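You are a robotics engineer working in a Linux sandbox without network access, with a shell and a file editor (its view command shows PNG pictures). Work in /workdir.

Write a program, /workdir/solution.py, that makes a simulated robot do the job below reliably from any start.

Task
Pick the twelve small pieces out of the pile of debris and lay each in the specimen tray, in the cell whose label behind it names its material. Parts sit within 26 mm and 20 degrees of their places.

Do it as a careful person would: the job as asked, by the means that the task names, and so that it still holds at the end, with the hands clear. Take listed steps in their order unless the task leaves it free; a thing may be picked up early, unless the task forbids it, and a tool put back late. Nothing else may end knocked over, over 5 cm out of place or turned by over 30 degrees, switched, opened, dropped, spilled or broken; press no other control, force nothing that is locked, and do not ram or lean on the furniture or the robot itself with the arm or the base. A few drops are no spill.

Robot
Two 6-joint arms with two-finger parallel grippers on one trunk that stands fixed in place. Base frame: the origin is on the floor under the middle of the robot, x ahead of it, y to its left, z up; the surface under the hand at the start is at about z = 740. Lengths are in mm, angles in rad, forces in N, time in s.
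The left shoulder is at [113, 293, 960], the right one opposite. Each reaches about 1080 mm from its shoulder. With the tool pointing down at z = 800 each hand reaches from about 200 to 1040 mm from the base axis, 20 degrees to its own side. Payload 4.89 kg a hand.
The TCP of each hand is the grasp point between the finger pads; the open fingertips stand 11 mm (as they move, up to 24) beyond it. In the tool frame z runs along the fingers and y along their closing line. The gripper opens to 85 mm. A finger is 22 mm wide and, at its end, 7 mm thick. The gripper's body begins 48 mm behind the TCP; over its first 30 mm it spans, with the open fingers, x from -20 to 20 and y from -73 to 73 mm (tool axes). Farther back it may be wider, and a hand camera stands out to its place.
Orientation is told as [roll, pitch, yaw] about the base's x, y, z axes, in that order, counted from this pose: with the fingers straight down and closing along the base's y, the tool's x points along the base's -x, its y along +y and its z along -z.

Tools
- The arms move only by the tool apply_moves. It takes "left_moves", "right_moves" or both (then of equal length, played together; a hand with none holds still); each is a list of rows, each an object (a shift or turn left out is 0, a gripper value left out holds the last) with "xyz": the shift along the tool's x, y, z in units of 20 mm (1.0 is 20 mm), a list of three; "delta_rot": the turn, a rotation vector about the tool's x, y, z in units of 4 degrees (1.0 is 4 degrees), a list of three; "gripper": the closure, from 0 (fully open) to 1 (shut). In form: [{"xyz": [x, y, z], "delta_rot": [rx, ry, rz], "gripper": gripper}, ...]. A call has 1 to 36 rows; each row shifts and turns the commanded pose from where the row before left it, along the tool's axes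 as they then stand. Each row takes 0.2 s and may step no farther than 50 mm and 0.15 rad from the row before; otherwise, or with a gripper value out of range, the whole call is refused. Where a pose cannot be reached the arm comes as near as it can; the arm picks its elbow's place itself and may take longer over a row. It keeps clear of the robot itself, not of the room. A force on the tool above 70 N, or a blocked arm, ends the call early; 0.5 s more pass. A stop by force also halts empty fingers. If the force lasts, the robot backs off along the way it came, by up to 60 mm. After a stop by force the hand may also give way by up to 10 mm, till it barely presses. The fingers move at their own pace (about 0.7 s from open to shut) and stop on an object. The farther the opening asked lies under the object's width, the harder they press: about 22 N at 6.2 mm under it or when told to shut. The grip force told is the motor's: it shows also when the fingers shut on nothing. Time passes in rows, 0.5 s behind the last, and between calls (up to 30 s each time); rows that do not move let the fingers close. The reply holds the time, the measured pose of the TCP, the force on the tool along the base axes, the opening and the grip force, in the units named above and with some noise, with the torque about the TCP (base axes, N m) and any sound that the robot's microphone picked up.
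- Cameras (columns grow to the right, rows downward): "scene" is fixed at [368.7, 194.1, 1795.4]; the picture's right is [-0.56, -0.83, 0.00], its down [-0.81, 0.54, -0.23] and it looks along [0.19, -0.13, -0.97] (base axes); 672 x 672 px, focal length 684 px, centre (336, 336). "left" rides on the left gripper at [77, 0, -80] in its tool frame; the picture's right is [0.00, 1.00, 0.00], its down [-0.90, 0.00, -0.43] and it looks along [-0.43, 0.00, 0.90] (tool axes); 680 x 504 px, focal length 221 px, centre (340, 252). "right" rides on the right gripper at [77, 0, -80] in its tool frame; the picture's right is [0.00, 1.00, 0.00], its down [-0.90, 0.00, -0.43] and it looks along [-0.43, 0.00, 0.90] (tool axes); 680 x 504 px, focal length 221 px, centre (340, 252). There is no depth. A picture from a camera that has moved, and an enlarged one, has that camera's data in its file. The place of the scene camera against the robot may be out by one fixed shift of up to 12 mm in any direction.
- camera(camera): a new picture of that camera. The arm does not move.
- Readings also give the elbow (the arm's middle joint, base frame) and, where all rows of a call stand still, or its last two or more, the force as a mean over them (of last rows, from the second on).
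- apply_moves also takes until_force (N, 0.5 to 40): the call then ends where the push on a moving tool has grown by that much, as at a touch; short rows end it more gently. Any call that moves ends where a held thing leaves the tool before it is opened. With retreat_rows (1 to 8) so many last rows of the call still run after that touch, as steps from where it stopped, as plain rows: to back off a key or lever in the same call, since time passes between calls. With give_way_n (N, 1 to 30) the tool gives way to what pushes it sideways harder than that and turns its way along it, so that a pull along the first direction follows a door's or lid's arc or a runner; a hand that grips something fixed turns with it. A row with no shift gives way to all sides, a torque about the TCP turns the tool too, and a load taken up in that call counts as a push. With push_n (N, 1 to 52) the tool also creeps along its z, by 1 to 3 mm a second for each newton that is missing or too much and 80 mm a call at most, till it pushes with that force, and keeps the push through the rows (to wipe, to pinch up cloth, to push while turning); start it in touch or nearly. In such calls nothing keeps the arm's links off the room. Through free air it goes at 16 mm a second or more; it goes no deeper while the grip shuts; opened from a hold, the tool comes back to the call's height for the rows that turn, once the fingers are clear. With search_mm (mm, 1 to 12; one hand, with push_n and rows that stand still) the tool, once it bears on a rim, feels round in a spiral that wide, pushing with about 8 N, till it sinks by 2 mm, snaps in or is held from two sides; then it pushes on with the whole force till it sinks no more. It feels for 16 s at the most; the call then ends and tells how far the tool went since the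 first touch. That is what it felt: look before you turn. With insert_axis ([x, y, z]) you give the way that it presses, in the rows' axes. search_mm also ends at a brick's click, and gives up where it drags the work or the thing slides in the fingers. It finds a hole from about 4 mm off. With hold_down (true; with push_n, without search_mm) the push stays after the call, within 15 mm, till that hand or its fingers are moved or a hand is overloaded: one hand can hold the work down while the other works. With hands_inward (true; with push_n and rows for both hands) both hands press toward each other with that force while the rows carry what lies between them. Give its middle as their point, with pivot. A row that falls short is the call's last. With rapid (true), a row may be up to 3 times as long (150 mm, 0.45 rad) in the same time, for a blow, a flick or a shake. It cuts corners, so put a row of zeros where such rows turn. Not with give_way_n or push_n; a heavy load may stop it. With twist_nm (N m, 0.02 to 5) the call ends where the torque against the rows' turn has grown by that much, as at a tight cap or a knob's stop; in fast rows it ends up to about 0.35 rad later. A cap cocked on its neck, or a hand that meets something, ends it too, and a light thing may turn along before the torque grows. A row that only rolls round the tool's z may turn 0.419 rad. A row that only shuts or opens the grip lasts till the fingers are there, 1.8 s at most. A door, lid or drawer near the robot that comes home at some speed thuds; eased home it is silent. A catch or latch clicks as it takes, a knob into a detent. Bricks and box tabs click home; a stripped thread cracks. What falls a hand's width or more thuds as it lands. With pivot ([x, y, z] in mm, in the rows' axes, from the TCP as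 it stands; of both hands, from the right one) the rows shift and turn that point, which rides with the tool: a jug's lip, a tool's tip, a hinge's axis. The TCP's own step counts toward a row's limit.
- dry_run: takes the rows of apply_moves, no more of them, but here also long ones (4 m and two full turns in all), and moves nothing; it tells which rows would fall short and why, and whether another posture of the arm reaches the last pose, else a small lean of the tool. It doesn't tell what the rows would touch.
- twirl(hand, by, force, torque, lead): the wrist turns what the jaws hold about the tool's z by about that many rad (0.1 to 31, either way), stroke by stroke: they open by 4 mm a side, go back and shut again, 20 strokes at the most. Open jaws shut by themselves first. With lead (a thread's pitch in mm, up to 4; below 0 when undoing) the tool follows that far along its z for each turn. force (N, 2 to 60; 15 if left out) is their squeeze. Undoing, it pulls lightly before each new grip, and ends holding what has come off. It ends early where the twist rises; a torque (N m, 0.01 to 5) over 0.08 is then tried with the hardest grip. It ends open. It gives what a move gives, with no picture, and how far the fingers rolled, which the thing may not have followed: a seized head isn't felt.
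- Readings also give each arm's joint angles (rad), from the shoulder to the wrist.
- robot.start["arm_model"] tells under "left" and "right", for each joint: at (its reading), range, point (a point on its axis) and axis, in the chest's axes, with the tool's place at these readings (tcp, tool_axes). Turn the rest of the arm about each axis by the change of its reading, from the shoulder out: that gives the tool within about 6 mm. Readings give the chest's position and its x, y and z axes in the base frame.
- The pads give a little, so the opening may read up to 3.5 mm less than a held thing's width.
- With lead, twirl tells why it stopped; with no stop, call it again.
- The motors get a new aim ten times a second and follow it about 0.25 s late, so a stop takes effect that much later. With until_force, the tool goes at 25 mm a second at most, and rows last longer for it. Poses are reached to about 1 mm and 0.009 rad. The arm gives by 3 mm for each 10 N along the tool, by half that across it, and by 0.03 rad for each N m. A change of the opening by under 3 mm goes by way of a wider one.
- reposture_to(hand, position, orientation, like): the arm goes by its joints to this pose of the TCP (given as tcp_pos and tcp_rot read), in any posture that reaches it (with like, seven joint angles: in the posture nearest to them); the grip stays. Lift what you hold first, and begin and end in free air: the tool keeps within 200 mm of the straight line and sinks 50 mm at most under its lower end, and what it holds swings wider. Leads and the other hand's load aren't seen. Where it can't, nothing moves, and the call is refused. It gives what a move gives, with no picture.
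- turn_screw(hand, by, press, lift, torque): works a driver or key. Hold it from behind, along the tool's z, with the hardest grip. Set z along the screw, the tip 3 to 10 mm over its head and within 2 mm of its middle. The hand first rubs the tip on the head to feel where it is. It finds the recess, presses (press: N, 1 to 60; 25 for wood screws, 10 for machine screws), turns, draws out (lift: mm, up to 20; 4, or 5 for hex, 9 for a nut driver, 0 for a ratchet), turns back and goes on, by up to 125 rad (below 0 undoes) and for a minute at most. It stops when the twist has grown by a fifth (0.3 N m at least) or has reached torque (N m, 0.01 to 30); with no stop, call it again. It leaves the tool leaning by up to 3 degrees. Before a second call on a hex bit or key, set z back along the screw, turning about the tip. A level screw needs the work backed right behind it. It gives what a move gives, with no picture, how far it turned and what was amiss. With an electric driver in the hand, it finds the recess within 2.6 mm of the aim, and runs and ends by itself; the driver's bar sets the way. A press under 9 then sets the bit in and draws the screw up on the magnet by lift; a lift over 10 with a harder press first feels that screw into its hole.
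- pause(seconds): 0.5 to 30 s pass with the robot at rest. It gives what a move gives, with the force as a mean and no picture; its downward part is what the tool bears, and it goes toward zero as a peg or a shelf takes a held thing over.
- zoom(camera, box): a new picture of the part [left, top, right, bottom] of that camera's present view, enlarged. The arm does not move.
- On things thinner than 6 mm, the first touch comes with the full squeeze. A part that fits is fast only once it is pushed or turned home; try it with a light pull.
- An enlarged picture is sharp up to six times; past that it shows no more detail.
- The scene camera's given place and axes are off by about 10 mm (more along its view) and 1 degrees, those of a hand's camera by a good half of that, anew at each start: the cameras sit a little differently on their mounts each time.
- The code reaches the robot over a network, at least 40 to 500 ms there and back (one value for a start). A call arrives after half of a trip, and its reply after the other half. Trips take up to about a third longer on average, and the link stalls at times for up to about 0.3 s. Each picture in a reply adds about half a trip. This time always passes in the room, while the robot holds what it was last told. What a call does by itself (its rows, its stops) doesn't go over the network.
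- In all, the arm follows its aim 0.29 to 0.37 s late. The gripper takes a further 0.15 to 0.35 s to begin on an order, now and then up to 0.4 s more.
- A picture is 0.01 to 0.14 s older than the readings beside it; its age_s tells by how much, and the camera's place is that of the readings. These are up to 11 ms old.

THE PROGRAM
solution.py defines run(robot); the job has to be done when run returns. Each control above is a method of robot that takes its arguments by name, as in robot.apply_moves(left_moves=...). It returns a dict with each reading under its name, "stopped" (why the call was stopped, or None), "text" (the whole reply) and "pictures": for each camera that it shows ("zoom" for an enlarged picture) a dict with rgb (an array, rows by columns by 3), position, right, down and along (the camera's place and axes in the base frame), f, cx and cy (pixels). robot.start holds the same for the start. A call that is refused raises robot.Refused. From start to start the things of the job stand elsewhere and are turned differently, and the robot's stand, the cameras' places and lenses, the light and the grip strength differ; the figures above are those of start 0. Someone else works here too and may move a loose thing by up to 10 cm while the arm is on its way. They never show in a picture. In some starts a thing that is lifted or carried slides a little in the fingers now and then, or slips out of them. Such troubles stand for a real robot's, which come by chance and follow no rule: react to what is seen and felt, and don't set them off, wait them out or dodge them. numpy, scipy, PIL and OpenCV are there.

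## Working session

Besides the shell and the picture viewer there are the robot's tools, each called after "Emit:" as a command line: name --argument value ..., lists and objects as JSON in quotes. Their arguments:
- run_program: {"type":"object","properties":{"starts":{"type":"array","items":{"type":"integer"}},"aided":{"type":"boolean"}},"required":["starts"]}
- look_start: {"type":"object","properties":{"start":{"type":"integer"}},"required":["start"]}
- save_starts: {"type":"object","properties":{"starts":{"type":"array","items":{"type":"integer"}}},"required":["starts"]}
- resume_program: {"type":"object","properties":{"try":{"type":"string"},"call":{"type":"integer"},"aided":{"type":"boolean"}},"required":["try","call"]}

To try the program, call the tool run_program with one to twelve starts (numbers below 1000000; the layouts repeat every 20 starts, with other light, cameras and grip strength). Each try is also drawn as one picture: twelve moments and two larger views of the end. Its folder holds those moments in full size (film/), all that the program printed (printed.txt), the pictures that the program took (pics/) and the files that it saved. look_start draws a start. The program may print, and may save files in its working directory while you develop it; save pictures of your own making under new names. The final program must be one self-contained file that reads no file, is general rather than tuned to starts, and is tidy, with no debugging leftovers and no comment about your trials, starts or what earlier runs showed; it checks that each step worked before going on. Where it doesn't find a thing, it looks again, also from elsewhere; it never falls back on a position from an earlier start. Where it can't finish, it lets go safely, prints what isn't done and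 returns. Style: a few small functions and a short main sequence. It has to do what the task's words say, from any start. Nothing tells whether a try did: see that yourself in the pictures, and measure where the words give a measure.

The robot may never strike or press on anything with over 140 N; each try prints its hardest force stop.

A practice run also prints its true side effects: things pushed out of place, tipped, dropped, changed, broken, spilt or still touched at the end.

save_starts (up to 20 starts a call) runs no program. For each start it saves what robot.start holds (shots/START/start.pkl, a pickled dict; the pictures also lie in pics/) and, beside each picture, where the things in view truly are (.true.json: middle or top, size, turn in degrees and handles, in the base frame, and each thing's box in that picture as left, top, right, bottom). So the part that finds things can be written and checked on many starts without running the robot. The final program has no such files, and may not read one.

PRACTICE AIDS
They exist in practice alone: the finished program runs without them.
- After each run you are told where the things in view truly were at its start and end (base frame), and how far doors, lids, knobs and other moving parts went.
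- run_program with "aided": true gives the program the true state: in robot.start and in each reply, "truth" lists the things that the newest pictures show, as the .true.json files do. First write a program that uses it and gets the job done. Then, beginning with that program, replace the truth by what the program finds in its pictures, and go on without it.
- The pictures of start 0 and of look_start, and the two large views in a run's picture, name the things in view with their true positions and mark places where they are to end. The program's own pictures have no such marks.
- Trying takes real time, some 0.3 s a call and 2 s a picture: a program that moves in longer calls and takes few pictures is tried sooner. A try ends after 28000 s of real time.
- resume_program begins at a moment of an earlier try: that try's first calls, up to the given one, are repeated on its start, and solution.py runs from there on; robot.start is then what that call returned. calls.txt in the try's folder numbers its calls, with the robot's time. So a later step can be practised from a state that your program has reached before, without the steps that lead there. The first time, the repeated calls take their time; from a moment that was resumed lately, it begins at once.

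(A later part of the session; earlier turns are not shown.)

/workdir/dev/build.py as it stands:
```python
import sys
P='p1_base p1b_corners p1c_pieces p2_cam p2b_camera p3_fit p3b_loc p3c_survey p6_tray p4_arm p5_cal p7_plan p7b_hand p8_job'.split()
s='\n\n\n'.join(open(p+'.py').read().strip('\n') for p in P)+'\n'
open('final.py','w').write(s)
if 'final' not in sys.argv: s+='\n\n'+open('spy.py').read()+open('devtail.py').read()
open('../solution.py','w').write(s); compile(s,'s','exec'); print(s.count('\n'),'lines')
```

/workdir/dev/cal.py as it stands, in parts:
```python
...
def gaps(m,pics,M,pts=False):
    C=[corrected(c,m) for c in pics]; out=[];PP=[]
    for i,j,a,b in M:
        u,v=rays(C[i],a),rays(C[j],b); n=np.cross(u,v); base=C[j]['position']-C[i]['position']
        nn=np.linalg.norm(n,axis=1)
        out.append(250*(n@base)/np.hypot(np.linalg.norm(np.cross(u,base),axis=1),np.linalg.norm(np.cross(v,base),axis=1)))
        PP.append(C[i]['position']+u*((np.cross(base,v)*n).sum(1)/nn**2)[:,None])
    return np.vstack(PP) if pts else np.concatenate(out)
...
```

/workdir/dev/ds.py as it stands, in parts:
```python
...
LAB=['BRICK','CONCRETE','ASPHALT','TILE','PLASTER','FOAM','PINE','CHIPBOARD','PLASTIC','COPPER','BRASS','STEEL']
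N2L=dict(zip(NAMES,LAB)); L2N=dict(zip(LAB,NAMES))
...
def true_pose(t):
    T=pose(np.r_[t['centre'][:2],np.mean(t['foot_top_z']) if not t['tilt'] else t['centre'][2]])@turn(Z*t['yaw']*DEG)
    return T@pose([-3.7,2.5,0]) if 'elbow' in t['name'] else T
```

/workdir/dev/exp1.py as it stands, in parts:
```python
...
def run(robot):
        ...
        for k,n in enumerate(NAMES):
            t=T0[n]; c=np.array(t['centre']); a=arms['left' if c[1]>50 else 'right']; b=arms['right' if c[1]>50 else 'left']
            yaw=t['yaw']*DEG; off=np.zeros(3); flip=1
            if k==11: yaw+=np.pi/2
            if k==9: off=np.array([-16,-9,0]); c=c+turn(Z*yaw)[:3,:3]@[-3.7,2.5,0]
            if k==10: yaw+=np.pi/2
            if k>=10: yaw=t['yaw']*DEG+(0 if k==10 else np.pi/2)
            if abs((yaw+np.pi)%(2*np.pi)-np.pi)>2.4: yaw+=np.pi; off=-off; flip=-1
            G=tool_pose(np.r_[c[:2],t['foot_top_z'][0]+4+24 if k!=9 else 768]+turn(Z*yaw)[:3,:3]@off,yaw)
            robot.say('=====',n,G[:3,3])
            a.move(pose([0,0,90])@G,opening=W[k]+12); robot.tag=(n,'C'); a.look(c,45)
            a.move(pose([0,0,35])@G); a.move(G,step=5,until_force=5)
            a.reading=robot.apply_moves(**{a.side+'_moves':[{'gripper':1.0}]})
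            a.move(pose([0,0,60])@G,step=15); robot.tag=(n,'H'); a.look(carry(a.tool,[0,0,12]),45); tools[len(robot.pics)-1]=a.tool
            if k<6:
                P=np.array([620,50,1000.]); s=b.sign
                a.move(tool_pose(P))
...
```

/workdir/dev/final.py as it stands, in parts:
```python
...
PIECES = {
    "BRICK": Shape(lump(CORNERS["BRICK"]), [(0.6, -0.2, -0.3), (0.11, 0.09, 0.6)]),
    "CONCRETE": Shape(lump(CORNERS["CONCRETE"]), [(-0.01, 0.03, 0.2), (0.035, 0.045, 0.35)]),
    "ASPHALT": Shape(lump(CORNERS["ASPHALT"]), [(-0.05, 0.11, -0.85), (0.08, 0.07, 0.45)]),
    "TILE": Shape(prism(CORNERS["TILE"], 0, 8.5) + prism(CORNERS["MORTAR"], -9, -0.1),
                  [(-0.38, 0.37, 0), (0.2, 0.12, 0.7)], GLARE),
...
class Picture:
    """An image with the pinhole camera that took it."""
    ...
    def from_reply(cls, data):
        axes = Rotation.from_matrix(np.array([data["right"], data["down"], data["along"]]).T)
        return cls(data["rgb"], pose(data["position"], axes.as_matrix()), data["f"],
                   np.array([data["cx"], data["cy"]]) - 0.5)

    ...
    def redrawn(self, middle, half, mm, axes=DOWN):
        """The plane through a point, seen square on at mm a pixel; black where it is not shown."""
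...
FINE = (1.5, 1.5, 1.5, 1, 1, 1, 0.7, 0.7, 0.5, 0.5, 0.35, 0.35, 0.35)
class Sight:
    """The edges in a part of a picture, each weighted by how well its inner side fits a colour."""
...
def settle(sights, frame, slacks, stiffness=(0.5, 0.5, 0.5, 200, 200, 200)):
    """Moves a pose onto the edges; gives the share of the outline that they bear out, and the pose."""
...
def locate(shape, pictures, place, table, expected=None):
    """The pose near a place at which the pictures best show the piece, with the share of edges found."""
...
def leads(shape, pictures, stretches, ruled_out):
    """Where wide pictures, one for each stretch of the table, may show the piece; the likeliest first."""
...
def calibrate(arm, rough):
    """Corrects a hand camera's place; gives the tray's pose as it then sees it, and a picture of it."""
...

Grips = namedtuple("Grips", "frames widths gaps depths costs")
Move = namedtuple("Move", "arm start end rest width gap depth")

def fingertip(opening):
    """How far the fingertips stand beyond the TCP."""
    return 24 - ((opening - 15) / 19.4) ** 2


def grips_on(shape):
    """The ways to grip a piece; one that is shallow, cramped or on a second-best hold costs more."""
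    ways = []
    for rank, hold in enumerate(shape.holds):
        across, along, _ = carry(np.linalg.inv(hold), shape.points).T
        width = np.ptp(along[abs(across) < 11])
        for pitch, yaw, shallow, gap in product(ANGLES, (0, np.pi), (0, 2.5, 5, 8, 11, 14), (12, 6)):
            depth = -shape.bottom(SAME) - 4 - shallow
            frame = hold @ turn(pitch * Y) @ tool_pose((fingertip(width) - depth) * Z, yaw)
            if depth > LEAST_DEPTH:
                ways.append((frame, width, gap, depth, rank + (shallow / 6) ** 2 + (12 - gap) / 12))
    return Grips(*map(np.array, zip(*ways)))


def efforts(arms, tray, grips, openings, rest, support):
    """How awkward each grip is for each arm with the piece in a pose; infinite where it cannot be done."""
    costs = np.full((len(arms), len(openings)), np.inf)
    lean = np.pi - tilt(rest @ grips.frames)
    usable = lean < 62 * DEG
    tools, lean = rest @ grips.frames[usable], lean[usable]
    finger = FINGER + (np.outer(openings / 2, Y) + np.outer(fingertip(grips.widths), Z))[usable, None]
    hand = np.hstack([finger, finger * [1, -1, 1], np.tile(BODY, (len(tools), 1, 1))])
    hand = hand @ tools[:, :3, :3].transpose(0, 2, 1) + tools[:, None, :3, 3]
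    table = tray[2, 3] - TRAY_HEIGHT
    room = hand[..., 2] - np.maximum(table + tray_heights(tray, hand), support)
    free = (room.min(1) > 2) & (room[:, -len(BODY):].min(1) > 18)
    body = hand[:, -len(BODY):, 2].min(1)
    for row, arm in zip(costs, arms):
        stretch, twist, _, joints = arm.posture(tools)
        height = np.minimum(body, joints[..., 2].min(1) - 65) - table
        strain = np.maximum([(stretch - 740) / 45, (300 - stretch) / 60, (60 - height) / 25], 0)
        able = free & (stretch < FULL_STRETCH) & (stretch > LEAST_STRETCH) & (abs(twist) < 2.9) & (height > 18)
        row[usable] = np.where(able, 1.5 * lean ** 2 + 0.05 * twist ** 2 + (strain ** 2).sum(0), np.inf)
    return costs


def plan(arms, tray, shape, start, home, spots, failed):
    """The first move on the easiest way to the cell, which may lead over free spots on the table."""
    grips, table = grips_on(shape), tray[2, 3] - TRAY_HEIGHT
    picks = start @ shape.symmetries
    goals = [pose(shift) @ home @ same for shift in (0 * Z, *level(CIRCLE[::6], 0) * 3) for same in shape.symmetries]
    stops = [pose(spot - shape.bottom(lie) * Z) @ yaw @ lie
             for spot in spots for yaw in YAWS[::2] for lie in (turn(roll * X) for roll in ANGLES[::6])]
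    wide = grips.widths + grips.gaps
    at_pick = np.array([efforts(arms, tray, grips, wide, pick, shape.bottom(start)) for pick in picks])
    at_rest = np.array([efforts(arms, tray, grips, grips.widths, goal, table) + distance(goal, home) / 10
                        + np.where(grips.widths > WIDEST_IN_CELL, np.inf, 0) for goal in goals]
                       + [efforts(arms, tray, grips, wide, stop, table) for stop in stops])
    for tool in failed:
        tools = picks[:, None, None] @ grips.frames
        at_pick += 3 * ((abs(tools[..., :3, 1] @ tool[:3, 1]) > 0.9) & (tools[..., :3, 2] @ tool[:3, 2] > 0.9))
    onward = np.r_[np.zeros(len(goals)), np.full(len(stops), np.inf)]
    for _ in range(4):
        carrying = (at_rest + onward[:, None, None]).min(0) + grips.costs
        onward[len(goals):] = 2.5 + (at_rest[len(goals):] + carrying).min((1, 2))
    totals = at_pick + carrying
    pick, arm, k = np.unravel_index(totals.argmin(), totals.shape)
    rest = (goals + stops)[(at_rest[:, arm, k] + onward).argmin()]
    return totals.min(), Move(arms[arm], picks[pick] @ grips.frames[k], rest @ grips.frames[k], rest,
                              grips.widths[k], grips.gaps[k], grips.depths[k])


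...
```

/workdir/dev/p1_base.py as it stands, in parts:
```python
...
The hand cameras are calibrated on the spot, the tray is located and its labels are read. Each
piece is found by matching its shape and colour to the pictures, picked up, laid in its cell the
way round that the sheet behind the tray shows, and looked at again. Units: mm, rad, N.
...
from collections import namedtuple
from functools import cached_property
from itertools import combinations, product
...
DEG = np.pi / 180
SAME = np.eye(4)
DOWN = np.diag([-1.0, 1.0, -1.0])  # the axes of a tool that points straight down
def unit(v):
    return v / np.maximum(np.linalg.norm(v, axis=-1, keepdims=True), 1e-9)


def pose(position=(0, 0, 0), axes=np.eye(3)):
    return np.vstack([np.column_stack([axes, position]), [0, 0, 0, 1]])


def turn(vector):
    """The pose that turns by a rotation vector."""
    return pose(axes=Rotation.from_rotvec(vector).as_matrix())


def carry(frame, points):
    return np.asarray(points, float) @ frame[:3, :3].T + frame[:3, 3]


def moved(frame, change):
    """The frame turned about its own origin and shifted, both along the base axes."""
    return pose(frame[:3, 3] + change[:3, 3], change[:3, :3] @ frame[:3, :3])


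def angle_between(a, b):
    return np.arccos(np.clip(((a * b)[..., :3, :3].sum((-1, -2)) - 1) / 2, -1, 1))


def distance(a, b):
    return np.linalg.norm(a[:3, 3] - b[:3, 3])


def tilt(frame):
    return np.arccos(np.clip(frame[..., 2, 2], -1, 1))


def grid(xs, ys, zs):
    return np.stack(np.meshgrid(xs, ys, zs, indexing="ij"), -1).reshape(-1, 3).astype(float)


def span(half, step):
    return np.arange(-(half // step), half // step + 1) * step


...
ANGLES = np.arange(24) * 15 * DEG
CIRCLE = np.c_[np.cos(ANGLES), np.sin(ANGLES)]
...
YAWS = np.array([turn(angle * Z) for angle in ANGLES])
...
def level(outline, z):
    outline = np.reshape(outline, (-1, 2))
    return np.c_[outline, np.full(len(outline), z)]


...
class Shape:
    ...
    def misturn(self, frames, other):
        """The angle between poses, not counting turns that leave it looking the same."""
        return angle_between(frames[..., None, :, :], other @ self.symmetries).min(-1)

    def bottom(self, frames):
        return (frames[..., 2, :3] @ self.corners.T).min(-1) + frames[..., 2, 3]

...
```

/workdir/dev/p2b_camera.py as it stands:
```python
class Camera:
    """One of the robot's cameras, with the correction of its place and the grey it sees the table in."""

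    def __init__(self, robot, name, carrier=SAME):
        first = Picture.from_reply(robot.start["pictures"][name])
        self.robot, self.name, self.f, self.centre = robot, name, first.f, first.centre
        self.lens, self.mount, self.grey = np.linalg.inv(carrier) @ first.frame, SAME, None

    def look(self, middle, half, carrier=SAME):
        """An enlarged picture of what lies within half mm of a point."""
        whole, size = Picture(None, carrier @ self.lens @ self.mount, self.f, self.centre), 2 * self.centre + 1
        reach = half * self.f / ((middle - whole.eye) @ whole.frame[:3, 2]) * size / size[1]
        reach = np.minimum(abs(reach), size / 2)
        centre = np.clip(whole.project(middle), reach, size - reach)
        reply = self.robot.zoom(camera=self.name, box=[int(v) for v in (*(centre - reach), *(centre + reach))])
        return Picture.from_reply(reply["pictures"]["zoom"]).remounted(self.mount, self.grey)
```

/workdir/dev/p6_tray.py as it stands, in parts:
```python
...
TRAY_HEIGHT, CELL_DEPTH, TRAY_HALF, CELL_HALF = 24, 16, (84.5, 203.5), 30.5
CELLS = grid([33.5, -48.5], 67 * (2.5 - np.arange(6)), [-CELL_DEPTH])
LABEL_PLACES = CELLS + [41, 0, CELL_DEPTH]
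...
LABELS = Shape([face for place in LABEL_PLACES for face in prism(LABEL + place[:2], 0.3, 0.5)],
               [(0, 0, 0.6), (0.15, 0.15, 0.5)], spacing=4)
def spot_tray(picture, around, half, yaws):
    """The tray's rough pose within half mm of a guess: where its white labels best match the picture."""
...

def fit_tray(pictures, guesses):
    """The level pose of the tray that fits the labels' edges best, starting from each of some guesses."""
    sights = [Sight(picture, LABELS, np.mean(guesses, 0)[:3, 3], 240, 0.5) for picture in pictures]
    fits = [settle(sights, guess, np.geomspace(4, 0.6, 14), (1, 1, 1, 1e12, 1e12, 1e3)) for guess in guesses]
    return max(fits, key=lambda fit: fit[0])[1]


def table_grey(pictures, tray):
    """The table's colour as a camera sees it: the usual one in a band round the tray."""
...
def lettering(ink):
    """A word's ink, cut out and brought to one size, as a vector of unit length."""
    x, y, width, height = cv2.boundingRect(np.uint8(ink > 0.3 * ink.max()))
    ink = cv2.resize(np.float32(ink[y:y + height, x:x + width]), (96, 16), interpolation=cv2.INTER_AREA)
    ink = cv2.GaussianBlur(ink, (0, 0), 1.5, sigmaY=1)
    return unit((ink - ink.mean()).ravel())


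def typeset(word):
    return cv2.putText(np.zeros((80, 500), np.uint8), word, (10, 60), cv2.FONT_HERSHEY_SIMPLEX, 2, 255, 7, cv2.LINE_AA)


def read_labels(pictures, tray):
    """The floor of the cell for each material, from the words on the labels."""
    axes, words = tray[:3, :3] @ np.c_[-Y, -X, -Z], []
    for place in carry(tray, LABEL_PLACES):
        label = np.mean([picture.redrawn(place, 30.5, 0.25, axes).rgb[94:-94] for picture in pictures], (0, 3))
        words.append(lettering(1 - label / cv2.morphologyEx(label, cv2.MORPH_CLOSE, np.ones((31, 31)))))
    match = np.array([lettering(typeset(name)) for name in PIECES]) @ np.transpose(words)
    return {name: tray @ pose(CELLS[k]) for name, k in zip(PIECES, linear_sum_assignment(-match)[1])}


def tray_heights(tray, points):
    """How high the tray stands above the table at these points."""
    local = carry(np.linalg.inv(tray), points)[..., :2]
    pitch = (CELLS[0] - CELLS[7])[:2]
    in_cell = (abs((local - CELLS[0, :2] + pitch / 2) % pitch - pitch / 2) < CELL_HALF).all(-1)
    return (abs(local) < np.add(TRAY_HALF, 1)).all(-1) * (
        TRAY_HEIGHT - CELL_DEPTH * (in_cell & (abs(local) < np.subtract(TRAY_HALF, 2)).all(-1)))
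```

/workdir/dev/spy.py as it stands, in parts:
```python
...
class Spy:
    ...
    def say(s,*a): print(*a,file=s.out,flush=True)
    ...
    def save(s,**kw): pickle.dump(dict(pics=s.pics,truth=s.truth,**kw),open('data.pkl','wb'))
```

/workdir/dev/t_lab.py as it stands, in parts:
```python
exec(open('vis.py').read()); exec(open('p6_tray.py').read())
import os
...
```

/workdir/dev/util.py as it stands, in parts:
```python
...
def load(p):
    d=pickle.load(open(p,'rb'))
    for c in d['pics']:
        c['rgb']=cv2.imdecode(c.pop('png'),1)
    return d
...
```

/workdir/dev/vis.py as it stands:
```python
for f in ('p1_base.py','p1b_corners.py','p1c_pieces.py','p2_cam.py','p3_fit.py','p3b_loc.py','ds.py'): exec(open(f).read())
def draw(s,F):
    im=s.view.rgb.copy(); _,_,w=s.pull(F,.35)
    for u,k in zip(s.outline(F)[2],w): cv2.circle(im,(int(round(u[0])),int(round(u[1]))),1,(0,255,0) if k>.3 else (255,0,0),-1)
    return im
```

```bash
cd /workdir/dev; mkdir -p old; cp p*.py old/
cat > p4_arm.py <<'EOF'
# ---------------------------------------------------------------- the arms

TABLE = 740  # its rough height
TRAVEL = TABLE + 100  # at this height of the TCP, fingers and load clear the debris
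SHOULDER, ASIDE = np.array([160, 325, 960]), np.array([380, 560, 1130])  # of the left arm when parked


def tool_pose(position, yaw=0.0, lean=(0, 0, 0)):
    return pose(position) @ turn(lean) @ turn(yaw * Z) @ pose(axes=DOWN)


def raised(tool):
    """The pose lifted clear of the debris; a leaning hand needs more height."""
    return pose(max(0, TRAVEL + 100 * (1 + tool[2, 2]) - tool[2, 3]) * Z) @ tool


def drawn_off(tool, mm=35):
    """The pose moved upward in the plane of the pads, so that they slide off what lies between them."""
    return pose(mm * unit(Z - tool[2, 1] * tool[:3, 1])) @ tool


def rows_through(tools):
    shifts = np.linalg.inv(tools[:-1]) @ tools[1:]
    spins = Rotation.from_matrix(shifts[:, :3, :3]).as_rotvec() / (4 * DEG)
    return [{"xyz": list(shift / 20), "delta_rot": list(spin)} for shift, spin in zip(shifts[:, :3, 3], spins)]


def closure(opening):
    return float(np.clip(1 - opening / 85, 0, 1))


class Arm:
    """One arm with its gripper and its camera."""

    def __init__(self, robot, side):
        self.robot, self.side, self.sign = robot, side, 1 if side == "left" else -1
        self.base, self.reading = np.array([60, 420 * self.sign, 960]), robot.start
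        self.camera, self.gripped = Camera(robot, side, self.tool), np.inf

    @property
    def tool(self):
        axes = Rotation.from_euler("xyz", self.reading[self.side + "_tcp_rot"]).as_matrix()
        return pose(self.reading[self.side + "_tcp_pos"], axes @ DOWN)

    @property
    def opening(self):
        return self.reading[self.side + "_grip_width"]

    @property
    def holding(self):
        return self.opening > max(self.gripped - 10, 12)

    def posture(self, tools):
        """For tool poses: the heading of the arm, the twist of its last joint, the wrist's joints."""
        wrist = tools[..., :3, 3] - 242 * tools[..., :3, 2]
        x, y, _ = np.moveaxis(wrist - self.base, -1, 0)
        heading = np.arctan2(y, x) + self.sign * np.arcsin(np.minimum(1, 134 / np.hypot(x, y)))
        across = np.stack([-np.sin(heading), np.cos(heading), 0 * heading], -1)
        back = unit(np.cross(across, tools[..., :3, 2]))
        twist = np.arctan2((tools[..., :3, 1] * back).sum(-1), (tools[..., :3, 0] * back).sum(-1))
        return heading, twist, np.stack([wrist, wrist + 100 * back, wrist + 100 * back + 134 * self.sign * across], -2)

    def strain(self, tools):
        """How near tool poses take the arm to the ends of its reach or to the other arm; 1 is the limit."""
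        joints = self.posture(tools)[2]
        stretch = np.linalg.norm(joints[..., 2, :] - self.base, axis=-1)
        points = np.concatenate([joints, tools[..., None, :3, 3]], -2)[..., :2] * [1, -self.sign]
        gap = np.min([np.linalg.norm(points - other[:2], axis=-1).min(-1) for other in (SHOULDER, ASIDE)], 0)
        return np.max([(stretch - 740) / 60, (300 - stretch) / 110, (350 - gap) / 120, 0 * gap], 0)

    def line(self, start, goal, count=None, step=None):
        """Poses from one to another, so many or so many mm apart, turning the way that the wrist can."""
        ends = []
        for tool in (start, goal):
            lean = unit(np.cross(tool[:3, 2], Z)) * (np.pi - tilt(tool))
            upright, (heading, twist, _) = turn(-lean) @ tool, self.posture(tool)
            yaw = np.arctan2(-upright[0, 1], upright[1, 1])
            ends.append(np.r_[tool[:3, 3], yaw + 2 * np.pi * round((heading + twist - yaw) / (2 * np.pi)), lean])
        count = count or int(max(distance(start, goal) / step, np.linalg.norm((ends[1] - ends[0])[3:]) / 0.12)) + 2
        return np.array([tool_pose(c[:3], c[3], c[4:]) for c in np.linspace(*ends, count)])

    def route(self, start, goal):
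        """The way from above one pose to above another, bent forward if it passes too near the robot."""
        line = self.line(raised(start), raised(goal), count=5)
        ways = np.array([[pose(bend * share * X) for share in (0, 0.75, 1, 0.75, 0)] @ line for bend in (0, 60, 120)])
        return list(ways[np.maximum(self.strain(ways[:, 1:-1]).max(1), 0.8).argmin()])

    def reaches(self, *goals):
        rows = rows_through(np.array([self.tool, *goals]))
        return "fall short" not in self.robot.dry_run(**{self.side + "_moves": rows})["text"]

    def play(self, rows, **guard):
        """Runs rows; tells whether they ran to the end without being stopped."""
        for first in range(0, len(rows), 36):
            self.reading = self.robot.apply_moves(**{self.side + "_moves": rows[first:first + 36]}, **guard)
            if self.reading["stopped"]:
                return False
        return True

    def move(self, *goals, step=45, opening=None, **guard):
        """Goes through the tool poses, by at most step mm a row; tells whether it got there."""
        tools = [self.tool]
        for goal in goals:
            tools += list(self.line(tools[-1], goal, step=step)[1:])
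        rows = rows_through(np.array(tools + 2 * tools[-1:]))
        if opening is not None:
            rows[0]["gripper"] = closure(opening)
        return self.play(rows, **guard) and distance(self.tool, goals[-1]) < 8

    def travel(self, goal, **options):
        return self.move(*self.route(self.tool, goal), **options)

    def feel(self, *goals):
        """Goes slowly through the poses; tells whether it got there without touching anything."""
        return self.move(*goals, step=5, until_force=5)

    def grip(self):
        self.play([{"gripper": 1.0}])
        self.gripped = self.opening

    def release(self, opening):
        """Lets go and rises, opening further only once the fingers are clear of a cell's walls."""
        self.play([{"gripper": closure(opening)}])
        self.gripped = np.inf
        self.move(drawn_off(self.tool, 9), step=3)
        self.play([{"gripper": closure(opening + 4)}])
        self.move(drawn_off(self.tool), raised(drawn_off(self.tool)), step=12)

    def park(self):
        aside = tool_pose(ASIDE * [1, self.sign, 1])
        if distance(self.tool, aside) > 30 and not self.travel(aside):
            self.move(pose(150 * X) @ raised(self.tool))
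            self.travel(aside)

    def view(self, middle, half, offset, yaw=0.0, lean=(0, 0, 0)):
        """A picture of a point from where it lies at an offset in the tool's frame, leaning if need be."""
        outward = unit(np.cross(middle - self.base, Z))
        tools = np.array([raised(tool_pose(middle, yaw, lean + extra * outward) @ pose(np.negative(offset)))
                          for extra in sorted(span(0.75, 0.125), key=abs)])
        self.travel(tools[np.maximum(self.strain(tools), 0.7).argmin()], opening=None if self.holding else 85)
        return self.camera.look(middle, half, self.tool)
EOF
cat > p7_plan.py <<'EOF'
# ---------------------------------------------------------------- planning a move

# Points on the outside of the hand; a finger's count across it, out from its pad and on from its tip.
FINGER = np.r_[grid(span(11, 5.5), [0, 3.5, 7], [0]), grid([-11, 11], [0, 11], [-6.5, -15, -25])]
BODY = np.r_[grid([-20, 20], [-73, 73], [-48]), grid([-40, 105], [-40, 40], [-75])]
WIDEST_IN_CELL = 41  # a wider grip leaves the fingers no room to open in a cell
LEAST_DEPTH = -2.5  # how far beyond a piece's middle the fingertips must at least reach

Grips = namedtuple("Grips", "frames widths gaps depths costs")
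Move = namedtuple("Move", "arm start end rest width gap depth")


def fingertip(opening):
    """How far the fingertips stand beyond the TCP."""
    return 24 - ((opening - 15) / 19.4) ** 2


def grips_on(shape):
    """The ways to grip a piece; one that is shallow, cramped or on a second-best hold costs more."""
    ways = []
    for rank, hold in enumerate(shape.holds):
        across, along, _ = carry(np.linalg.inv(hold), shape.points).T
        width = np.ptp(along[abs(across) < 11])
        for pitch, yaw, shallow, gap in product(ANGLES, (0, np.pi), (0, 2.5, 5, 8, 11, 14), (12, 6)):
            depth = -shape.bottom(SAME) - 4 - shallow
            frame = hold @ turn(pitch * Y) @ tool_pose((fingertip(width) - depth) * Z, yaw)
            if depth > LEAST_DEPTH:
                ways.append((frame, width, gap, depth, rank + (shallow / 6) ** 2 + (12 - gap) / 12))
    return Grips(*map(np.array, zip(*ways)))


def clearances(tray, tools, widths, openings, support):
    """How far fingers and body of the hand stay above the tray and the support, for each tool pose."""
    finger = FINGER + (np.outer(openings / 2, Y) + np.outer(fingertip(widths), Z))[:, None]
    hand = np.hstack([finger, finger * [1, -1, 1], np.tile(BODY, (len(finger), 1, 1))])
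    hand = hand @ tools[:, :3, :3].transpose(0, 2, 1) + tools[:, None, :3, 3]
    room = hand[..., 2] - np.maximum(tray[2, 3] - TRAY_HEIGHT + tray_heights(tray, hand), support)
    return room[:, :-len(BODY)].min(1), room[:, -len(BODY):].min(1)


def efforts(arms, tray, grips, failed, rest, support, in_cell=False):
    """How awkward each grip is for each arm with the piece in a pose; infinite where it cannot be done."""
    costs, tools = np.full((len(arms), len(grips.costs)), np.inf), rest @ grips.frames
    lean = np.pi - tilt(tools)
    usable = (lean < 32 * DEG) & (grips.widths < WIDEST_IN_CELL) if in_cell else lean < 62 * DEG
    tools, lean, widths = tools[usable], lean[usable], grips.widths[usable]
    fingers, body = clearances(tray, tools, widths, widths + (2 if in_cell else grips.gaps[usable]), support)
    for row, arm in zip(costs, arms):
        (_, twist, joints), strain = arm.posture(tools), arm.strain(tools)
        height = np.minimum(body, joints[..., 2].min(1) - 65 - support)
        cost = 1.5 * lean ** 2 + 0.05 * twist ** 2 + 2.5 * strain ** 2 + np.maximum((60 - height) / 25, 0) ** 2
        for tool in (tool for who, tool in failed if who is arm and distance(tool, rest) < 50):
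            cost += 3 * ((abs(tools[:, :3, 1] @ tool[:3, 1]) > 0.9) & (tools[:, :3, 2] @ tool[:3, 2] > 0.9))
        row[usable] = np.where((fingers > 2) & (height > 18) & (strain < 1) & (abs(twist) < 2.9), cost, np.inf)
    return costs


def plan(arms, tray, shape, start, home, spots, failed):
    """The first move on the easiest way to the cell, which may lead over free spots on the table."""
    grips, table = grips_on(shape), tray[2, 3] - TRAY_HEIGHT
    effort = partial(efforts, arms, tray, grips, failed)
    picks = start @ shape.symmetries
    goals = [pose(shift) @ home @ same for shift in (0 * Z, *level(CIRCLE[::6], 0) * 3) for same in shape.symmetries]
    stops = [pose(spot - shape.bottom(lie) * Z) @ yaw @ lie
             for spot in spots for yaw in YAWS[::2] for lie in (turn(roll * X) for roll in ANGLES[::6])]
    at_rest = np.array([effort(goal, table, in_cell=True) + distance(goal, home) / 10 for goal in goals]
                       + [effort(stop, table) for stop in stops])
    onward = np.r_[np.zeros(len(goals)), np.full(len(stops), np.inf)]
    for _ in range(4):
        carrying = (at_rest + onward[:, None, None]).min(0) + grips.costs
        onward[len(goals):] = 2.5 + (at_rest[len(goals):] + carrying).min((1, 2))
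    totals = np.array([effort(pick, shape.bottom(start)) for pick in picks]) + carrying
    pick, arm, k = np.unravel_index(totals.argmin(), totals.shape)
    rest = (goals + stops)[(at_rest[:, arm, k] + onward).argmin()]
    return totals.min(), Move(arms[arm], picks[pick] @ grips.frames[k], rest @ grips.frames[k], rest,
                              grips.widths[k], grips.gaps[k], grips.depths[k])


def out_of_reach(move):
    """Asks the robot about a move; gives the end of it that the arm would not reach, if any."""
    arm = move.arm
    there = [*arm.route(arm.tool, move.start), move.start]
    if arm.reaches(*there, *arm.route(move.start, move.end), move.end):
        return None
    return move.end if arm.reaches(*there) else move.start
EOF
cat > p7b_hand.py <<'EOF'
# ---------------------------------------------------------------- picking and placing


def pick(arm, move):
    """Closes the fingers on a piece, higher up if they land on something; tells whether they hold it."""
    if not arm.feel(drawn_off(move.start), move.start):
        arm.move(drawn_off(arm.tool, 1))
    aside, _, deeper = carry(np.linalg.inv(move.start), arm.tool[:3, 3])
    if abs(aside) > 7 or move.depth + deeper < LEAST_DEPTH - 1:
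        return False
    arm.grip()
    return abs(arm.opening - move.width) < 6.5


def bring(arm, end):
    """Lifts the held piece and carries it to above a pose; tells whether it got there."""
    low = arm.tool[2, 3] < TRAVEL - 10
    return (not low or arm.move(raised(arm.tool), step=15)) and arm.travel(end, step=30)


def lower(arm, end):
    """Lowers the held piece until it rests; if it slid in the fingers and meets a wall, tries beside."""
    for attempt, shift in enumerate((0, 6, -6, 12, -12, 0)):
        aim = pose(shift * unit(np.cross(end[:3, 1], Z))) @ end
        if attempt:
            arm.move(pose(8 * Z) @ arm.tool, pose((arm.tool[2, 3] + 8 - aim[2, 3]) * Z) @ aim, step=8)
        if arm.feel(pose(4 * Z) @ aim):
            arm.move(pose(-5 * Z) @ aim, step=1.5, until_force=3)
        if not arm.holding or arm.tool[2, 3] - aim[2, 3] < 11:
            break


def let_go(arm, tray, end, width):
    """Releases a piece, opening no wider than the cell allows: wedged fingers would take the tray along."""
    tool = pose((arm.tool[2, 3] - end[2, 3]) * Z) @ end
    openings = max(arm.opening, width) + np.arange(1.5, 6.5, 0.5)
    fits = clearances(tray, tool[None], openings, openings, 0)[0] > 0
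    arm.release(max(openings[fits], default=openings[0]))
EOF
python - <<'EOF'
s=open('p6_tray.py').read()
s=s.replace('''def fit_tray(pictures, guesses):
    """The level pose of the tray that fits the labels' edges best, starting from each of some guesses."""
    sights = [Sight(picture, LABELS, np.mean(guesses, 0)[:3, 3], 240, 0.5) for picture in pictures]
    fits = [settle(sights, guess, np.geomspace(4, 0.6, 14), (1, 1, 1, 1e12, 1e12, 1e3)) for guess in guesses]
''','''def fit_tray(pictures, guesses, height_known=False):
    """The level pose of the tray that fits the labels' edges best, starting from each of some guesses."""
    sights = [Sight(picture, LABELS, np.mean(guesses, 0)[:3, 3], 240, 0.5) for picture in pictures]
    stiffness = (1, 1, 1e12 if height_known else 1, 1e12, 1e12, 1e3)
    fits = [settle(sights, guess, np.geomspace(4, 0.6, 14), stiffness) for guess in guesses]
''')
s=s.replace("np.uint8(ink > 0.3 * ink.max())","np.uint8(ink >= 0.3 * ink.max())")
a=s.index('def read_labels'); b=s.index('def tray_heights')
s=s[:a]+'''def read_labels(pictures, tray):
    """How well the name of each material matches the word on each label."""
    axes, words = tray[:3, :3] @ np.c_[-Y, -X, -Z], []
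    for place in carry(tray, LABEL_PLACES):
        label = 1 + np.mean([picture.redrawn(place, 30.5, 0.25, axes).rgb[94:-94] for picture in pictures], (0, 3))
        words.append(lettering(1 - label / cv2.morphologyEx(label, cv2.MORPH_CLOSE, np.ones((31, 31)))))
    return np.array([lettering(typeset(name)) for name in PIECES]) @ np.transpose(words)


'''+s[b:]
open('p6_tray.py','w').write(s)
s=open('p1_base.py').read()
s=s.replace("from functools import cached_property","from functools import cached_property, partial")
open('p1_base.py','w').write(s)
EOF
cat > p8_job.py <<'EOF'
# ---------------------------------------------------------------- the job

AHEAD = pose([600, 0, TABLE + TRAY_HEIGHT])  # the middle of the area in which the tray is sought
STRETCHES = grid([55], [-480, -160, 160, 480], [14 - TRAY_HEIGHT])  # of the table, in the tray's frame
CLOSE_VIEWS = [[((77, -60, 90), 0), ((45, 70, 90), 0)], [((70, -50, 80), 0.9), ((70, 50, 80), -0.9)]]
DOUBTFUL, LIKELY, SURE = 0.36, 0.46, 0.5  # shares of a piece's edges that the pictures bear out
ROUNDS = (7, 12, 30, 30, 30)  # the most awkward move taken in each; a piece that waits may find an easier way


class Trouble(Exception):
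    """Something that keeps the job from going on."""


class Job:
    """What is known of the table, and the steps that bring each piece to its cell."""

    def __init__(self, robot):
        self.arms, self.scene = [Arm(robot, side) for side in ("left", "right")], Camera(robot, "scene")
        self.tray, self.table = None, TABLE
        self.cells, self.poses, self.spots, self.failed, self.done = {}, {}, [], [], set()

    def clear(self, but=None):
        for arm in self.arms:
            if arm is not but:
                arm.park()

    def arm_for(self, place):
        """The arm that reaches a place best, with the other one out of its way."""
        above = raised(tool_pose(place))
        arm = min(self.arms, key=lambda arm: arm.strain(above) + np.linalg.norm(arm.base - place) / 5000)
        self.clear(but=arm)
        return arm

    def find_tray(self):
        """Locates the tray, over again until both hand cameras agree on it, and reads its labels."""
        self.clear()
        for _ in range(3):
            wide = self.scene.look(AHEAD[:3, 3], 700)
            rough = spot_tray(wide, AHEAD, 600, span(88, 2) * DEG)
            (left, right), pictures = zip(*(calibrate(arm, rough) for arm in self.arms))
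            if distance(left, right) < 4 and angle_between(left, right) < DEG:
                break
        else:
            raise Trouble("the tray was not found")
        self.tray = pose((left + right)[:3, 3] / 2, left[:3, :3])
        self.table = self.tray[2, 3] - TRAY_HEIGHT
        self.scene.grey = table_grey([wide], rough)
        seen = fit_tray([self.scene.look(rough[:3, 3], 250)], [rough])
        self.scene.mount = np.linalg.inv(wide.frame) @ self.tray @ np.linalg.inv(seen) @ wide.frame
        self.cells = dict(zip(PIECES, linear_sum_assignment(-read_labels(pictures, self.tray))[1]))

    def tray_sightings(self, arm, place):
        """Pictures of the tray with a guess of its pose: from above a place in it, then from higher up."""
        if place is not None:
            yield arm.camera.look(place, 140, arm.tool), self.tray
        for half, offset, yaw in ((220, (50, 0, 200), 0), (330, (90, 0, 270), 0), (330, (50, 0, 270), 0.5)):
            picture = arm.view(self.tray[:3, 3], half, offset, yaw)
            yield picture, spot_tray(picture, self.tray, 400, span(44, 2) * DEG)

    def follow_tray(self, arm, place=None):
        """Makes sure of the tray's pose by reading its labels again; gives how it has moved."""
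        for picture, guess in self.tray_sightings(arm, place):
            tray = fit_tray([picture], [guess], height_known=True)
            matches = read_labels([picture], tray)[range(len(PIECES)), list(self.cells.values())]
            if (matches > 0.55).sum() >= 4:
                change = tray @ np.linalg.inv(self.tray)
                self.poses.update({name: change @ frame for name, frame in self.poses.items() if self.in_tray(frame)})
                self.tray = tray
                return change
        raise Trouble("the tray was lost from sight")

    def in_tray(self, frame):
        return tray_heights(self.tray, frame[:3, 3]) > 0

    def from_above(self, places):
        self.clear()
        return [self.scene.look(place, 290) for place in places]

    def from_the_hands(self, places):
        return [self.arm_for(place).view(place, 250, (0, 0, 300)) for place in places]

    def others(self, name):
        return [frame[:3, 3] for other, frame in self.poses.items() if other != name]

    def inspect(self, name, place, expected=None):
        """Looks at a place from close by, twice if in doubt; notes the piece's pose if it is there."""
        shape, arm = PIECES[name], self.arm_for(place)
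        for views, enough in zip(CLOSE_VIEWS, (SURE, LIKELY)):
            pictures = [arm.view(place, 65, *view) for view in views]
            share, frame = locate(shape, pictures, place, self.table, expected)
            place = frame[:3, 3]
            if share < DOUBTFUL or any(np.linalg.norm(place - other) < 15 for other in self.others(name)):
                break
            if share > enough:
                self.poses[name] = frame
                return True
        return False

    def find(self, name):
        """Looks for a piece where it should be, then all over the table, from above and from the hands."""
        expected = self.poses.pop(name, None)
        if expected is not None and self.inspect(name, expected[:3, 3], expected):
            return True
        stretches, ruled_out = carry(self.tray, STRETCHES), self.others(name)
        for survey, count in zip((self.from_above, self.from_the_hands) * 2, (3, 3, 5, 6)):
            for place in leads(PIECES[name], survey(stretches), stretches, ruled_out)[:count]:
                if self.inspect(name, place):
                    return True
                ruled_out.append(place)
        return False

    def home(self, name):
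        return self.tray @ pose(CELLS[self.cells[name]] - PIECES[name].bottom(SAME) * Z)

    def is_home(self, name):
        frame, home = self.poses[name], self.home(name)
        return (distance(frame, home) < 20 and abs(frame[2, 3] - home[2, 3]) < 5
                and PIECES[name].misturn(frame, home) < 12 * DEG)

    def free_spots(self, name):
        """The places on the table, now empty, where this or another piece has been seen lying flat."""
        frame = self.poses[name]
        if PIECES[name].bottom(frame) < self.table + 3 and abs(frame[2, :3]).max() > 0.99:
            self.spots.append(np.r_[frame[:2, 3], self.table])
        return [spot for spot in self.spots if not tray_heights(self.tray, spot + 40 * level(CIRCLE, 0)).any()
                and all(np.linalg.norm(spot - other) > 58 for other in self.others(name))]

    def choose_move(self, name, bearable):
        """A move within reach: to the cell or, if that is awkward, to a spot where the piece is gripped anew."""
        question = self.arms, self.tray, PIECES[name], self.poses[name], self.home(name)
        spots = self.free_spots(name)
        for _ in range(6):
            cost, move = plan(*question, [], self.failed)
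            if cost > 4:
                cost, move = plan(*question, spots, self.failed)
            if cost > bearable:
                break
            self.clear(but=move.arm)
            barred = out_of_reach(move)
            if barred is None:
                return move
            self.failed.append((move.arm, barred))
        return None

    def still_there(self, name, arm):
        frame = self.poses[name]
        picture = arm.camera.look(frame[:3, 3], 45, arm.tool)
        share, seen = settle([Sight(picture, PIECES[name], frame[:3, 3], 40, 0.2)], frame, FINE)
        return share > DOUBTFUL and distance(seen, frame) < 5

    def fetch(self, name, move):
        """Picks a piece up, if it still lies as it was seen; tells whether the hand holds it."""
        arm = move.arm
        reached = arm.travel(drawn_off(move.start), opening=move.width + move.gap)
        if reached and not self.still_there(name, arm):
            return False
        if reached and pick(arm, move):
            return True
        self.failed += [(either, move.start) for either in self.arms]
        let_go(arm, self.tray, arm.tool, move.width)
        return False

    def deliver(self, name, move):
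        """Lays the held piece down as planned, or back where it was if the arm does not get there."""
        arm, start, lay = move.arm, move.arm.tool, self.poses.pop(name)
        rest, end = move.rest, move.end @ pose(carry(np.linalg.inv(move.start), start[:3, 3]) * [1, 0, 1])
        arrived = bring(arm, end)
        if arrived and self.in_tray(rest):
            rest, end = self.follow_tray(arm, rest[:3, 3]) @ np.array([rest, end])
            arrived = arm.holding and bring(arm, end)
        if arm.holding and not arrived:
            self.failed.append((arm, end))
            rest, end = lay, start
            bring(arm, end)
        if arm.holding:
            lower(arm, end)
        self.poses[name] = rest if arm.holding else pose(np.r_[arm.tool[:2, 3], self.table + 15], rest[:3, :3])
        let_go(arm, self.tray, end, move.width)

    def sort(self, name, bearable):
        """Brings a piece to its cell and sees it lie there; tells whether it lay there already."""
        self.done.discard(name)
        for attempt in range(8):
            if not self.find(name):
                break
            if self.is_home(name):
                self.done.add(name)
                return attempt == 0
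            move = self.choose_move(name, bearable)
            if move is None:
                break
            if self.fetch(name, move):
                self.deliver(name, move)
        return False

    def finish(self):
        """Lays down whatever is still held, takes the hands away and tells what is not done."""
        for arm in self.arms:
            if arm.holding:
                arm.feel(pose((self.table + 20 - arm.tool[2, 3]) * Z) @ arm.tool)
                arm.release(arm.opening + 3)
        self.clear()
        missing = [name for name in PIECES if name not in self.done]
        print("Not in their cells: " + ", ".join(missing) if missing else "All twelve pieces lie in their cells.")


def run(robot):
    job = Job(robot)
    try:
        job.find_tray()
        for bearable in ROUNDS:
            if all([job.sort(name, bearable) for name in PIECES]):
                break
            job.follow_tray(job.arm_for(job.tray[:3, 3]))
    except (Trouble, robot.Refused) as reason:
        print("Stopped early:", reason)
    finally:
        job.finish()
EOF
cat > t_plan.py <<'EOF'
exec(open('vis.py').read())
for f in ('p2b_camera.py','p6_tray.py','p4_arm.py','p7_plan.py'): exec(open(f).read())
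import json
class R: start=pickle.load(open('../shots/0/start.pkl','rb'))
arms=[Arm(R,s) for s in('left','right')]
np.set_printoptions(precision=0,suppress=True,linewidth=170)
for s in map(int,sys.argv[1:]):
    T={}
    for f in glob.glob(f'../shots/{s}/pics/*.true.json'):
        for t in json.load(open(f))['things']: T[t['name']]=t
    st=pickle.load(open(f'../shots/{s}/start.pkl','rb'))
    r=spot_tray(Picture.from_reply(st['pictures']['scene']),pose([600,0,764.]),600,span(10,2)*DEG)
    tray=pose(np.r_[(r[:2,3]/50).round()*50,764]); out=[]; t0=time.time()
    P={N2L[n]:true_pose(T[n]) for n in NAMES if n in T}
    spots=[np.r_[P[N2L[n]][:2,3],740] for n in NAMES if n in T and T[n]['tilt']==0 and T[n]['foot_top_z'][0]<742]
    for k,l in enumerate(LAB):
        if l not in P: out.append('--'); continue
        sh=PIECES[l]; A=P[l]
        if s==2 and l=='PINE': A=A@turn(X*np.pi/2)
        home=tray@pose(CELLS[k]-sh.bottom(SAME)*Z)
        c,m=plan(arms,tray,sh,A,home,[],[])
        o='%.1f'%c
        if c>4:
            c2,m=plan(arms,tray,sh,A,home,spots,[]); o+='>%s %.1f'%(l,c2)
        if c>2.5: o+='(%s %d/%d w%d d%d)'%(m.arm.side[0],180-tilt(m.start)/DEG,180-tilt(m.end)/DEG,m.width,m.depth)+str(m.start[:2,3])+str(m.rest[:2,3])
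        out.append(o)
    print(s,tray[:2,3],*out,'%.0fs'%(time.time()-t0),flush=True)
EOF
export OMP_NUM_THREADS=1 OPENBLAS_NUM_THREADS=1; (python t_plan.py 0 1 2 3 4 5 6 7 8 9 > o0.txt 2>&1 & python t_plan.py 10 11 12 13 14 15 16 17 18 19 > o1.txt 2>&1; wait); cat o0.txt o1.txt
```

```text
0 [450.  50.] 0.2 0.3 0.7 0.1 0.0 0.8 0.5 1.6 0.0 0.5 0.0 0.6 3s
1 [400. -50.] 0.2 2.7(l 30/30 w34 d8)[328. 439.][430.  50.] 2.4 0.3 0.1 1.6 0.6 2.6(r 15/15 w36 d3)[ 346. -329.][352.  50.] 0.0 0.4 0.5 5.2>STEEL 3.5(l 15/15 w30 d2)[332. 248.][570.  -9.] 5s
2 [350. -50.] 0.6 0.0 3.5(r 30/30 w33 d4)[ 310. -410.][386. -16.] 0.1 0.4 inf>FOAM 5.1(l 30/30 w47 d9)[314. 401.][515.  90.] inf>PINE 9.6(l 60/30 w51 d3)[402. 363.][515.  90.] 1.9 0.0 0.4 1.0 inf>STEEL 4.6(l 29/29 w30 d0)[303. 288.][499. -72.] 9s
3 [400. 100.] 3.0(r 0/0 w31 d11)[ 393. -326.][434. 268.] 0.1 0.8 0.0 0.3 1.3 0.6 0.8 0.0 0.4 0.0 0.8 3s
4 [350.  -0.] 1.0 0.5 3.2(r 30/30 w33 d4)[ 301. -434.][380.  34.] 0.2 0.2 3.9(l 30/30 w36 d9)[275. 422.][ 384. -168.] 0.5 inf>CHIPBOARD 5.1(r 30/30 w45 d0)[ 300. -295.][532.  64.] 0.0 0.4 0.7 inf>STEEL 4.5(l 30/29 w30 d0)[288. 248.][514. 146.] 7s
5 [550.  -0.] 0.1 0.0 0.0 0.0 0.1 0.0 0.3 0.1 0.0 0.4 0.0 0.0 3s
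6 [ 700. -100.] 0.2 0.2 0.0 0.6 0.5 2.6(l 30/30 w36 d9)[605. 370.][ 734. -268.] 0.1 0.0 0.4 0.4 0.0 0.4 3s
7 [450. 100.] 0.7 0.0 0.9 0.1 0.0 0.4 0.4 1.2 0.0 0.4 0.0 0.7 3s
8 [400.  -0.] 0.4 0.4 inf>ASPHALT 5.3(r 30/30 w42 d4)[ 308. -387.][588. -44.] 0.0 0.0 3.0(l 30/30 w36 d9)[336. 441.][ 434. -168.] 0.7 2.8(r 0/0 w36 d5)[ 350. -275.][352. 100.] 0.0 0.4 0.8 3.5(l 30/30 w30 d0)[316. 338.][ 352. -168.] 6s
9 [ 350. -100.] 0.3 0.1 2.5(r 30/30 w33 d4)[ 319. -495.][386. -66.] 1.0 0.2 3.8(l 30/30 w36 d9)[282. 253.][ 384. -268.] 0.0 2.0 0.0 0.5 0.7 inf>STEEL 5.4(l 29/30 w30 d0)[309. 411.][ 526. -149.] 5s
10 [750.  -0.] 1.5 0.3 0.0 0.7 0.9 1.3 0.0 0.3 2.2 0.9 0.6 0.3 3s
11 [350.   0.] 1.8 1.1 2.7(r 30/30 w33 d4)[ 292. -394.][386.  34.] 0.2 0.2 inf>FOAM 4.8(l 30/30 w36 d9)[275. 455.][542.   9.] 2.3 2.7(r 30/30 w36 d0)[ 320. -286.][302. 100.] 0.0 0.5 0.1 inf>STEEL 4.3(l 15/15 w30 d2)[287. 253.][542.   9.] 8s
12 [ 400. -150.] 0.2 0.0 0.8 0.2 0.2 inf>FOAM 4.0(l 30/30 w36 d9)[350. 364.][576.  39.] 1.0 1.5 0.0 0.7 0.5 1.3 7s
13 [400. -50.] 1.6 0.5 2.2 0.5 0.0 2.2 0.1 1.8 0.0 0.6 1.0 5.2>STEEL 3.1(l 0/0 w30 d5)[446. 364.][ 546. -229.] 5s
14 [400.  50.] 0.1 1.1 1.1 0.3 0.3 2.6(l 30/30 w36 d9)[321. 383.][ 434. -118.] 2.1 inf>CHIPBOARD 4.6(r 30/30 w36 d0)[ 344. -390.][ 580. -108.] 0.0 0.3 0.5 2.0 5s
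15 [650.   0.] 0.4 0.1 0.4 0.0 0.1 0.3 0.0 0.2 0.0 0.5 0.0 0.0 3s
16 [400.  50.] 1.4 0.9 0.7 0.1 0.1 3.7(l 30/30 w36 d9)[309. 391.][ 434. -118.] 0.6 3.1(r 15/15 w36 d3)[ 318. -200.][352. 150.] 0.0 0.5 0.0 1.2 3s
17 [350.  50.] 1.9 2.7(l 15/15 w34 d8)[335. 546.][384. 150.] 4.4>ASPHALT 4.4(r 30/30 w33 d4)[ 284. -365.][380.  84.] 0.0 0.3 2.2 1.5 inf>CHIPBOARD 4.4(r 15/15 w36 d3)[ 301. -212.][512.  50.] 0.0 0.4 0.0 3.6(l 30/30 w30 d0)[277. 525.][ 302. -118.] 7s
18 [700. -50.] 0.3 0.0 0.4 0.2 0.4 1.5 0.3 1.0 0.6 0.5 0.0 0.3 3s
19 [450.   0.] 0.3 0.4 1.1 1.0 0.1 2.1 0.2 0.4 0.0 0.4 0.0 1.7 3s
```

```bash
cd /workdir/dev; cat > devtail.py <<'EOF'


# ---- development only
np.set_printoptions(precision=1,suppress=True,linewidth=200)
_run=run
def _d(F): return '%s yaw %.0f tilt %.0f'%(F[:3,3],np.arctan2(F[1,0],F[0,0])/DEG,tilt(F)/DEG)
def run(robot):
    S=Spy(robot); g=globals(); t0=time.time(); job=[]
    def wrap(o,n,show):
        f=g[n] if o is None else getattr(o,n)
        def w(*a,**k):
            t=time.process_time(); r=f(*a,**k); S.say('##',S.n,n,show(a,r),'%.0fs'%(time.process_time()-t)); return r
        if o is None: g[n]=w
        else: setattr(o,n,w)
    nm=lambda s:[k for k,v in PIECES.items() if v is s][0]
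    wrap(None,'locate',lambda a,r:'%s at %s exp %s -> %.2f %s'%(nm(a[0]),a[2].round(),a[4] is not None,r[0],_d(r[1])))
    wrap(None,'leads',lambda a,r:'%s %s'%(nm(a[0]),np.reshape(r,(-1,3))[:4,:2].round().astype(int).tolist()))
    wrap(None,'plan',lambda a,r:'%s spots %d cost %.1f %s lean %.0f/%.0f w %.1f gap %d d %.1f start %s end %s'%(nm(a[2]),len(a[5]),r[0],r[1].arm.side,180-tilt(r[1].start)/DEG,180-tilt(r[1].end)/DEG,r[1].width,r[1].gap,r[1].depth,r[1].start[:3,3].round(),r[1].end[:3,3].round()))
    wrap(None,'fit_tray',lambda a,r:'%s yaw %.2f'%(r[:3,3],np.arctan2(r[1,0],r[0,0])/DEG)); wrap(None,'pick',lambda a,r:'%s w %.1f/%.1f err %s'%(r,a[0].opening,a[1].width,(a[0].tool-a[1].start)[:3,3]))
    wrap(None,'read_labels',lambda a,r:(np.diag(r)*100).round().astype(int))
    wrap(None,'bring',lambda a,r:'%s w %.1f'%(r,a[0].opening))
    wrap(None,'lower',lambda a,r:'w %.1f err %s'%(a[0].opening,(a[0].tool-a[1])[:3,3]))
    wrap(None,'out_of_reach',lambda a,r:r if r is None else 'BARRED %s'%r[:3,3])
    wrap(Arm,'release',lambda a,r:'%.1f'%a[1])
    wrap(Job,'still_there',lambda a,r:'%s %s'%(a[1],r)); wrap(Job,'sort',lambda a,r:'%s already %s done %s'%(a[1],r,a[1] in a[0].done))
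    wrap(Job,'find_tray',lambda a,r:job.append(a[0]))
    _settle=g['settle']
    def settle(s,F,sl,*a):
        r=_settle(s,F,sl,*a)
        if len(s)==1 and sl is FINE: S.say('## hover %.2f %.1f'%(r[0],distance(F,r[1])))
        return r
    g['settle']=settle
    try: _run(S)
    finally:
        S.say('## wall',time.time()-t0,'cpu',time.process_time()); j=job[0] if job else None
        S.save(**(dict(tray=j.tray,poses=j.poses,cams={c.name:(c.mount,c.grey) for c in(j.scene,*(a.camera for a in j.arms))}) if j else {}))
EOF
python - <<'EOF'
s=open('spy.py').read()
s=s.replace("            else:\n                h=","            elif name=='dry_run': s.say(s.n,name,r['text'][:300])\n            else:\n                h=")
open('spy.py','w').write(s)
EOF
cat > odd.py <<'EOF'
# prints only what was unusual in a run
import sys,glob,re
for d in sorted(glob.glob('../runs/%s*'%sys.argv[1])):
    print('=====',d)
    L=open(d+'/log.txt').read().split('\n'); prev=''
    for l in L:
        odd=False
        if l.startswith('##'):
            w=l.split()
            if 'locate' in l: odd=float(l.split('-> ')[1].split()[0])<0.5
            elif ' plan ' in l: odd=float(l.split('cost ')[1].split()[0])>4
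            elif ' sort ' in l: odd='done False' in l
            elif 'hover' in l: odd=float(w[2])<0.45 or float(w[3])>2.5
            elif ' lower ' in l or ' pick ' in l:
                e=[float(v) for v in l.split('[')[1].split(']')[0].split()]; odd=max(map(abs,e[:2]))>3.5 or abs(e[2])>(7.5 if 'lower' in l else 3) or 'False' in l
            elif 'read_labels' in l: odd=sum(int(v)>55 for v in l.split('[')[1].split(']')[0].split())<6
            else: odd='False' in l or 'BARRED' in l or 'wall' in l
            if ' plan ' in l: prev=l.split()[3]
            if odd: print(l[3:][:150],'<%s>'%prev)
        elif l and ' pic ' not in l and 'dry_run' not in l:
            if not l.endswith('None []') and not ('until_force' in l and l.endswith('[]') and 'left the' not in l and 'touch' in l): print(re.sub(r'\s+',' ',l)[:260])
        elif 'fall short' in l: print(l[:220])
    print('picks',sum(' pick ' in l for l in L),'locates',sum(' locate ' in l for l in L),'surveys',sum(' leads ' in l for l in L))
EOF
python build.py; grep -m3 "until_force" ../runs/011_start0/log.txt | cut -c1-300; grep  "until_force" ../runs/011_start0/log.txt | grep -v "None \[\]" | head -2 | cut -c1-300
```

```text
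1125 lines
42 apply_moves left 17 {'until_force': 5} t 110.5 [615.8, -99.0, 766.4] [0.005, 0.012, -2.361] F [0.4, -0.1, -0.4] w 44.5 0.0 None []
46 apply_moves left 15 {'until_force': 5} t 124.0 [483.3, 217.9, 779.2] [-0.005, 0.0, 0.004] F [0.2, 0.0, -0.3] w 31.8 22.0 None []
47 apply_moves left 9 {'until_force': 3} t 126.0 [484.7, 218.2, 774.8] [0.003, -0.004, 0.003] F [-0.3, 0.0, -0.1] w 31.8 22.4 stopped in row 6 (left hand): the force on the tool changed by as much as was asked; the commanded pose now lies on the row's line, as far along as the tool got []
47 apply_moves left 9 {'until_force': 3} t 126.0 [484.7, 218.2, 774.8] [0.003, -0.004, 0.003] F [-0.3, 0.0, -0.1] w 31.8 22.4 stopped in row 6 (left hand): the force on the tool changed by as much as was asked; the commanded pose now lies on the row's line, as far along as the tool got []
70 apply_moves left 9 {'until_force': 3} t 183.9 [483.7, 151.3, 774.7] [0.007, 0.0, -0.002] F [0.3, -0.3, 0.1] w 34.8 21.5 stopped in row 6 (left hand): the force on the tool changed by as much as was asked; the commanded pose now lies on the row's line, as far along as the tool got []
```

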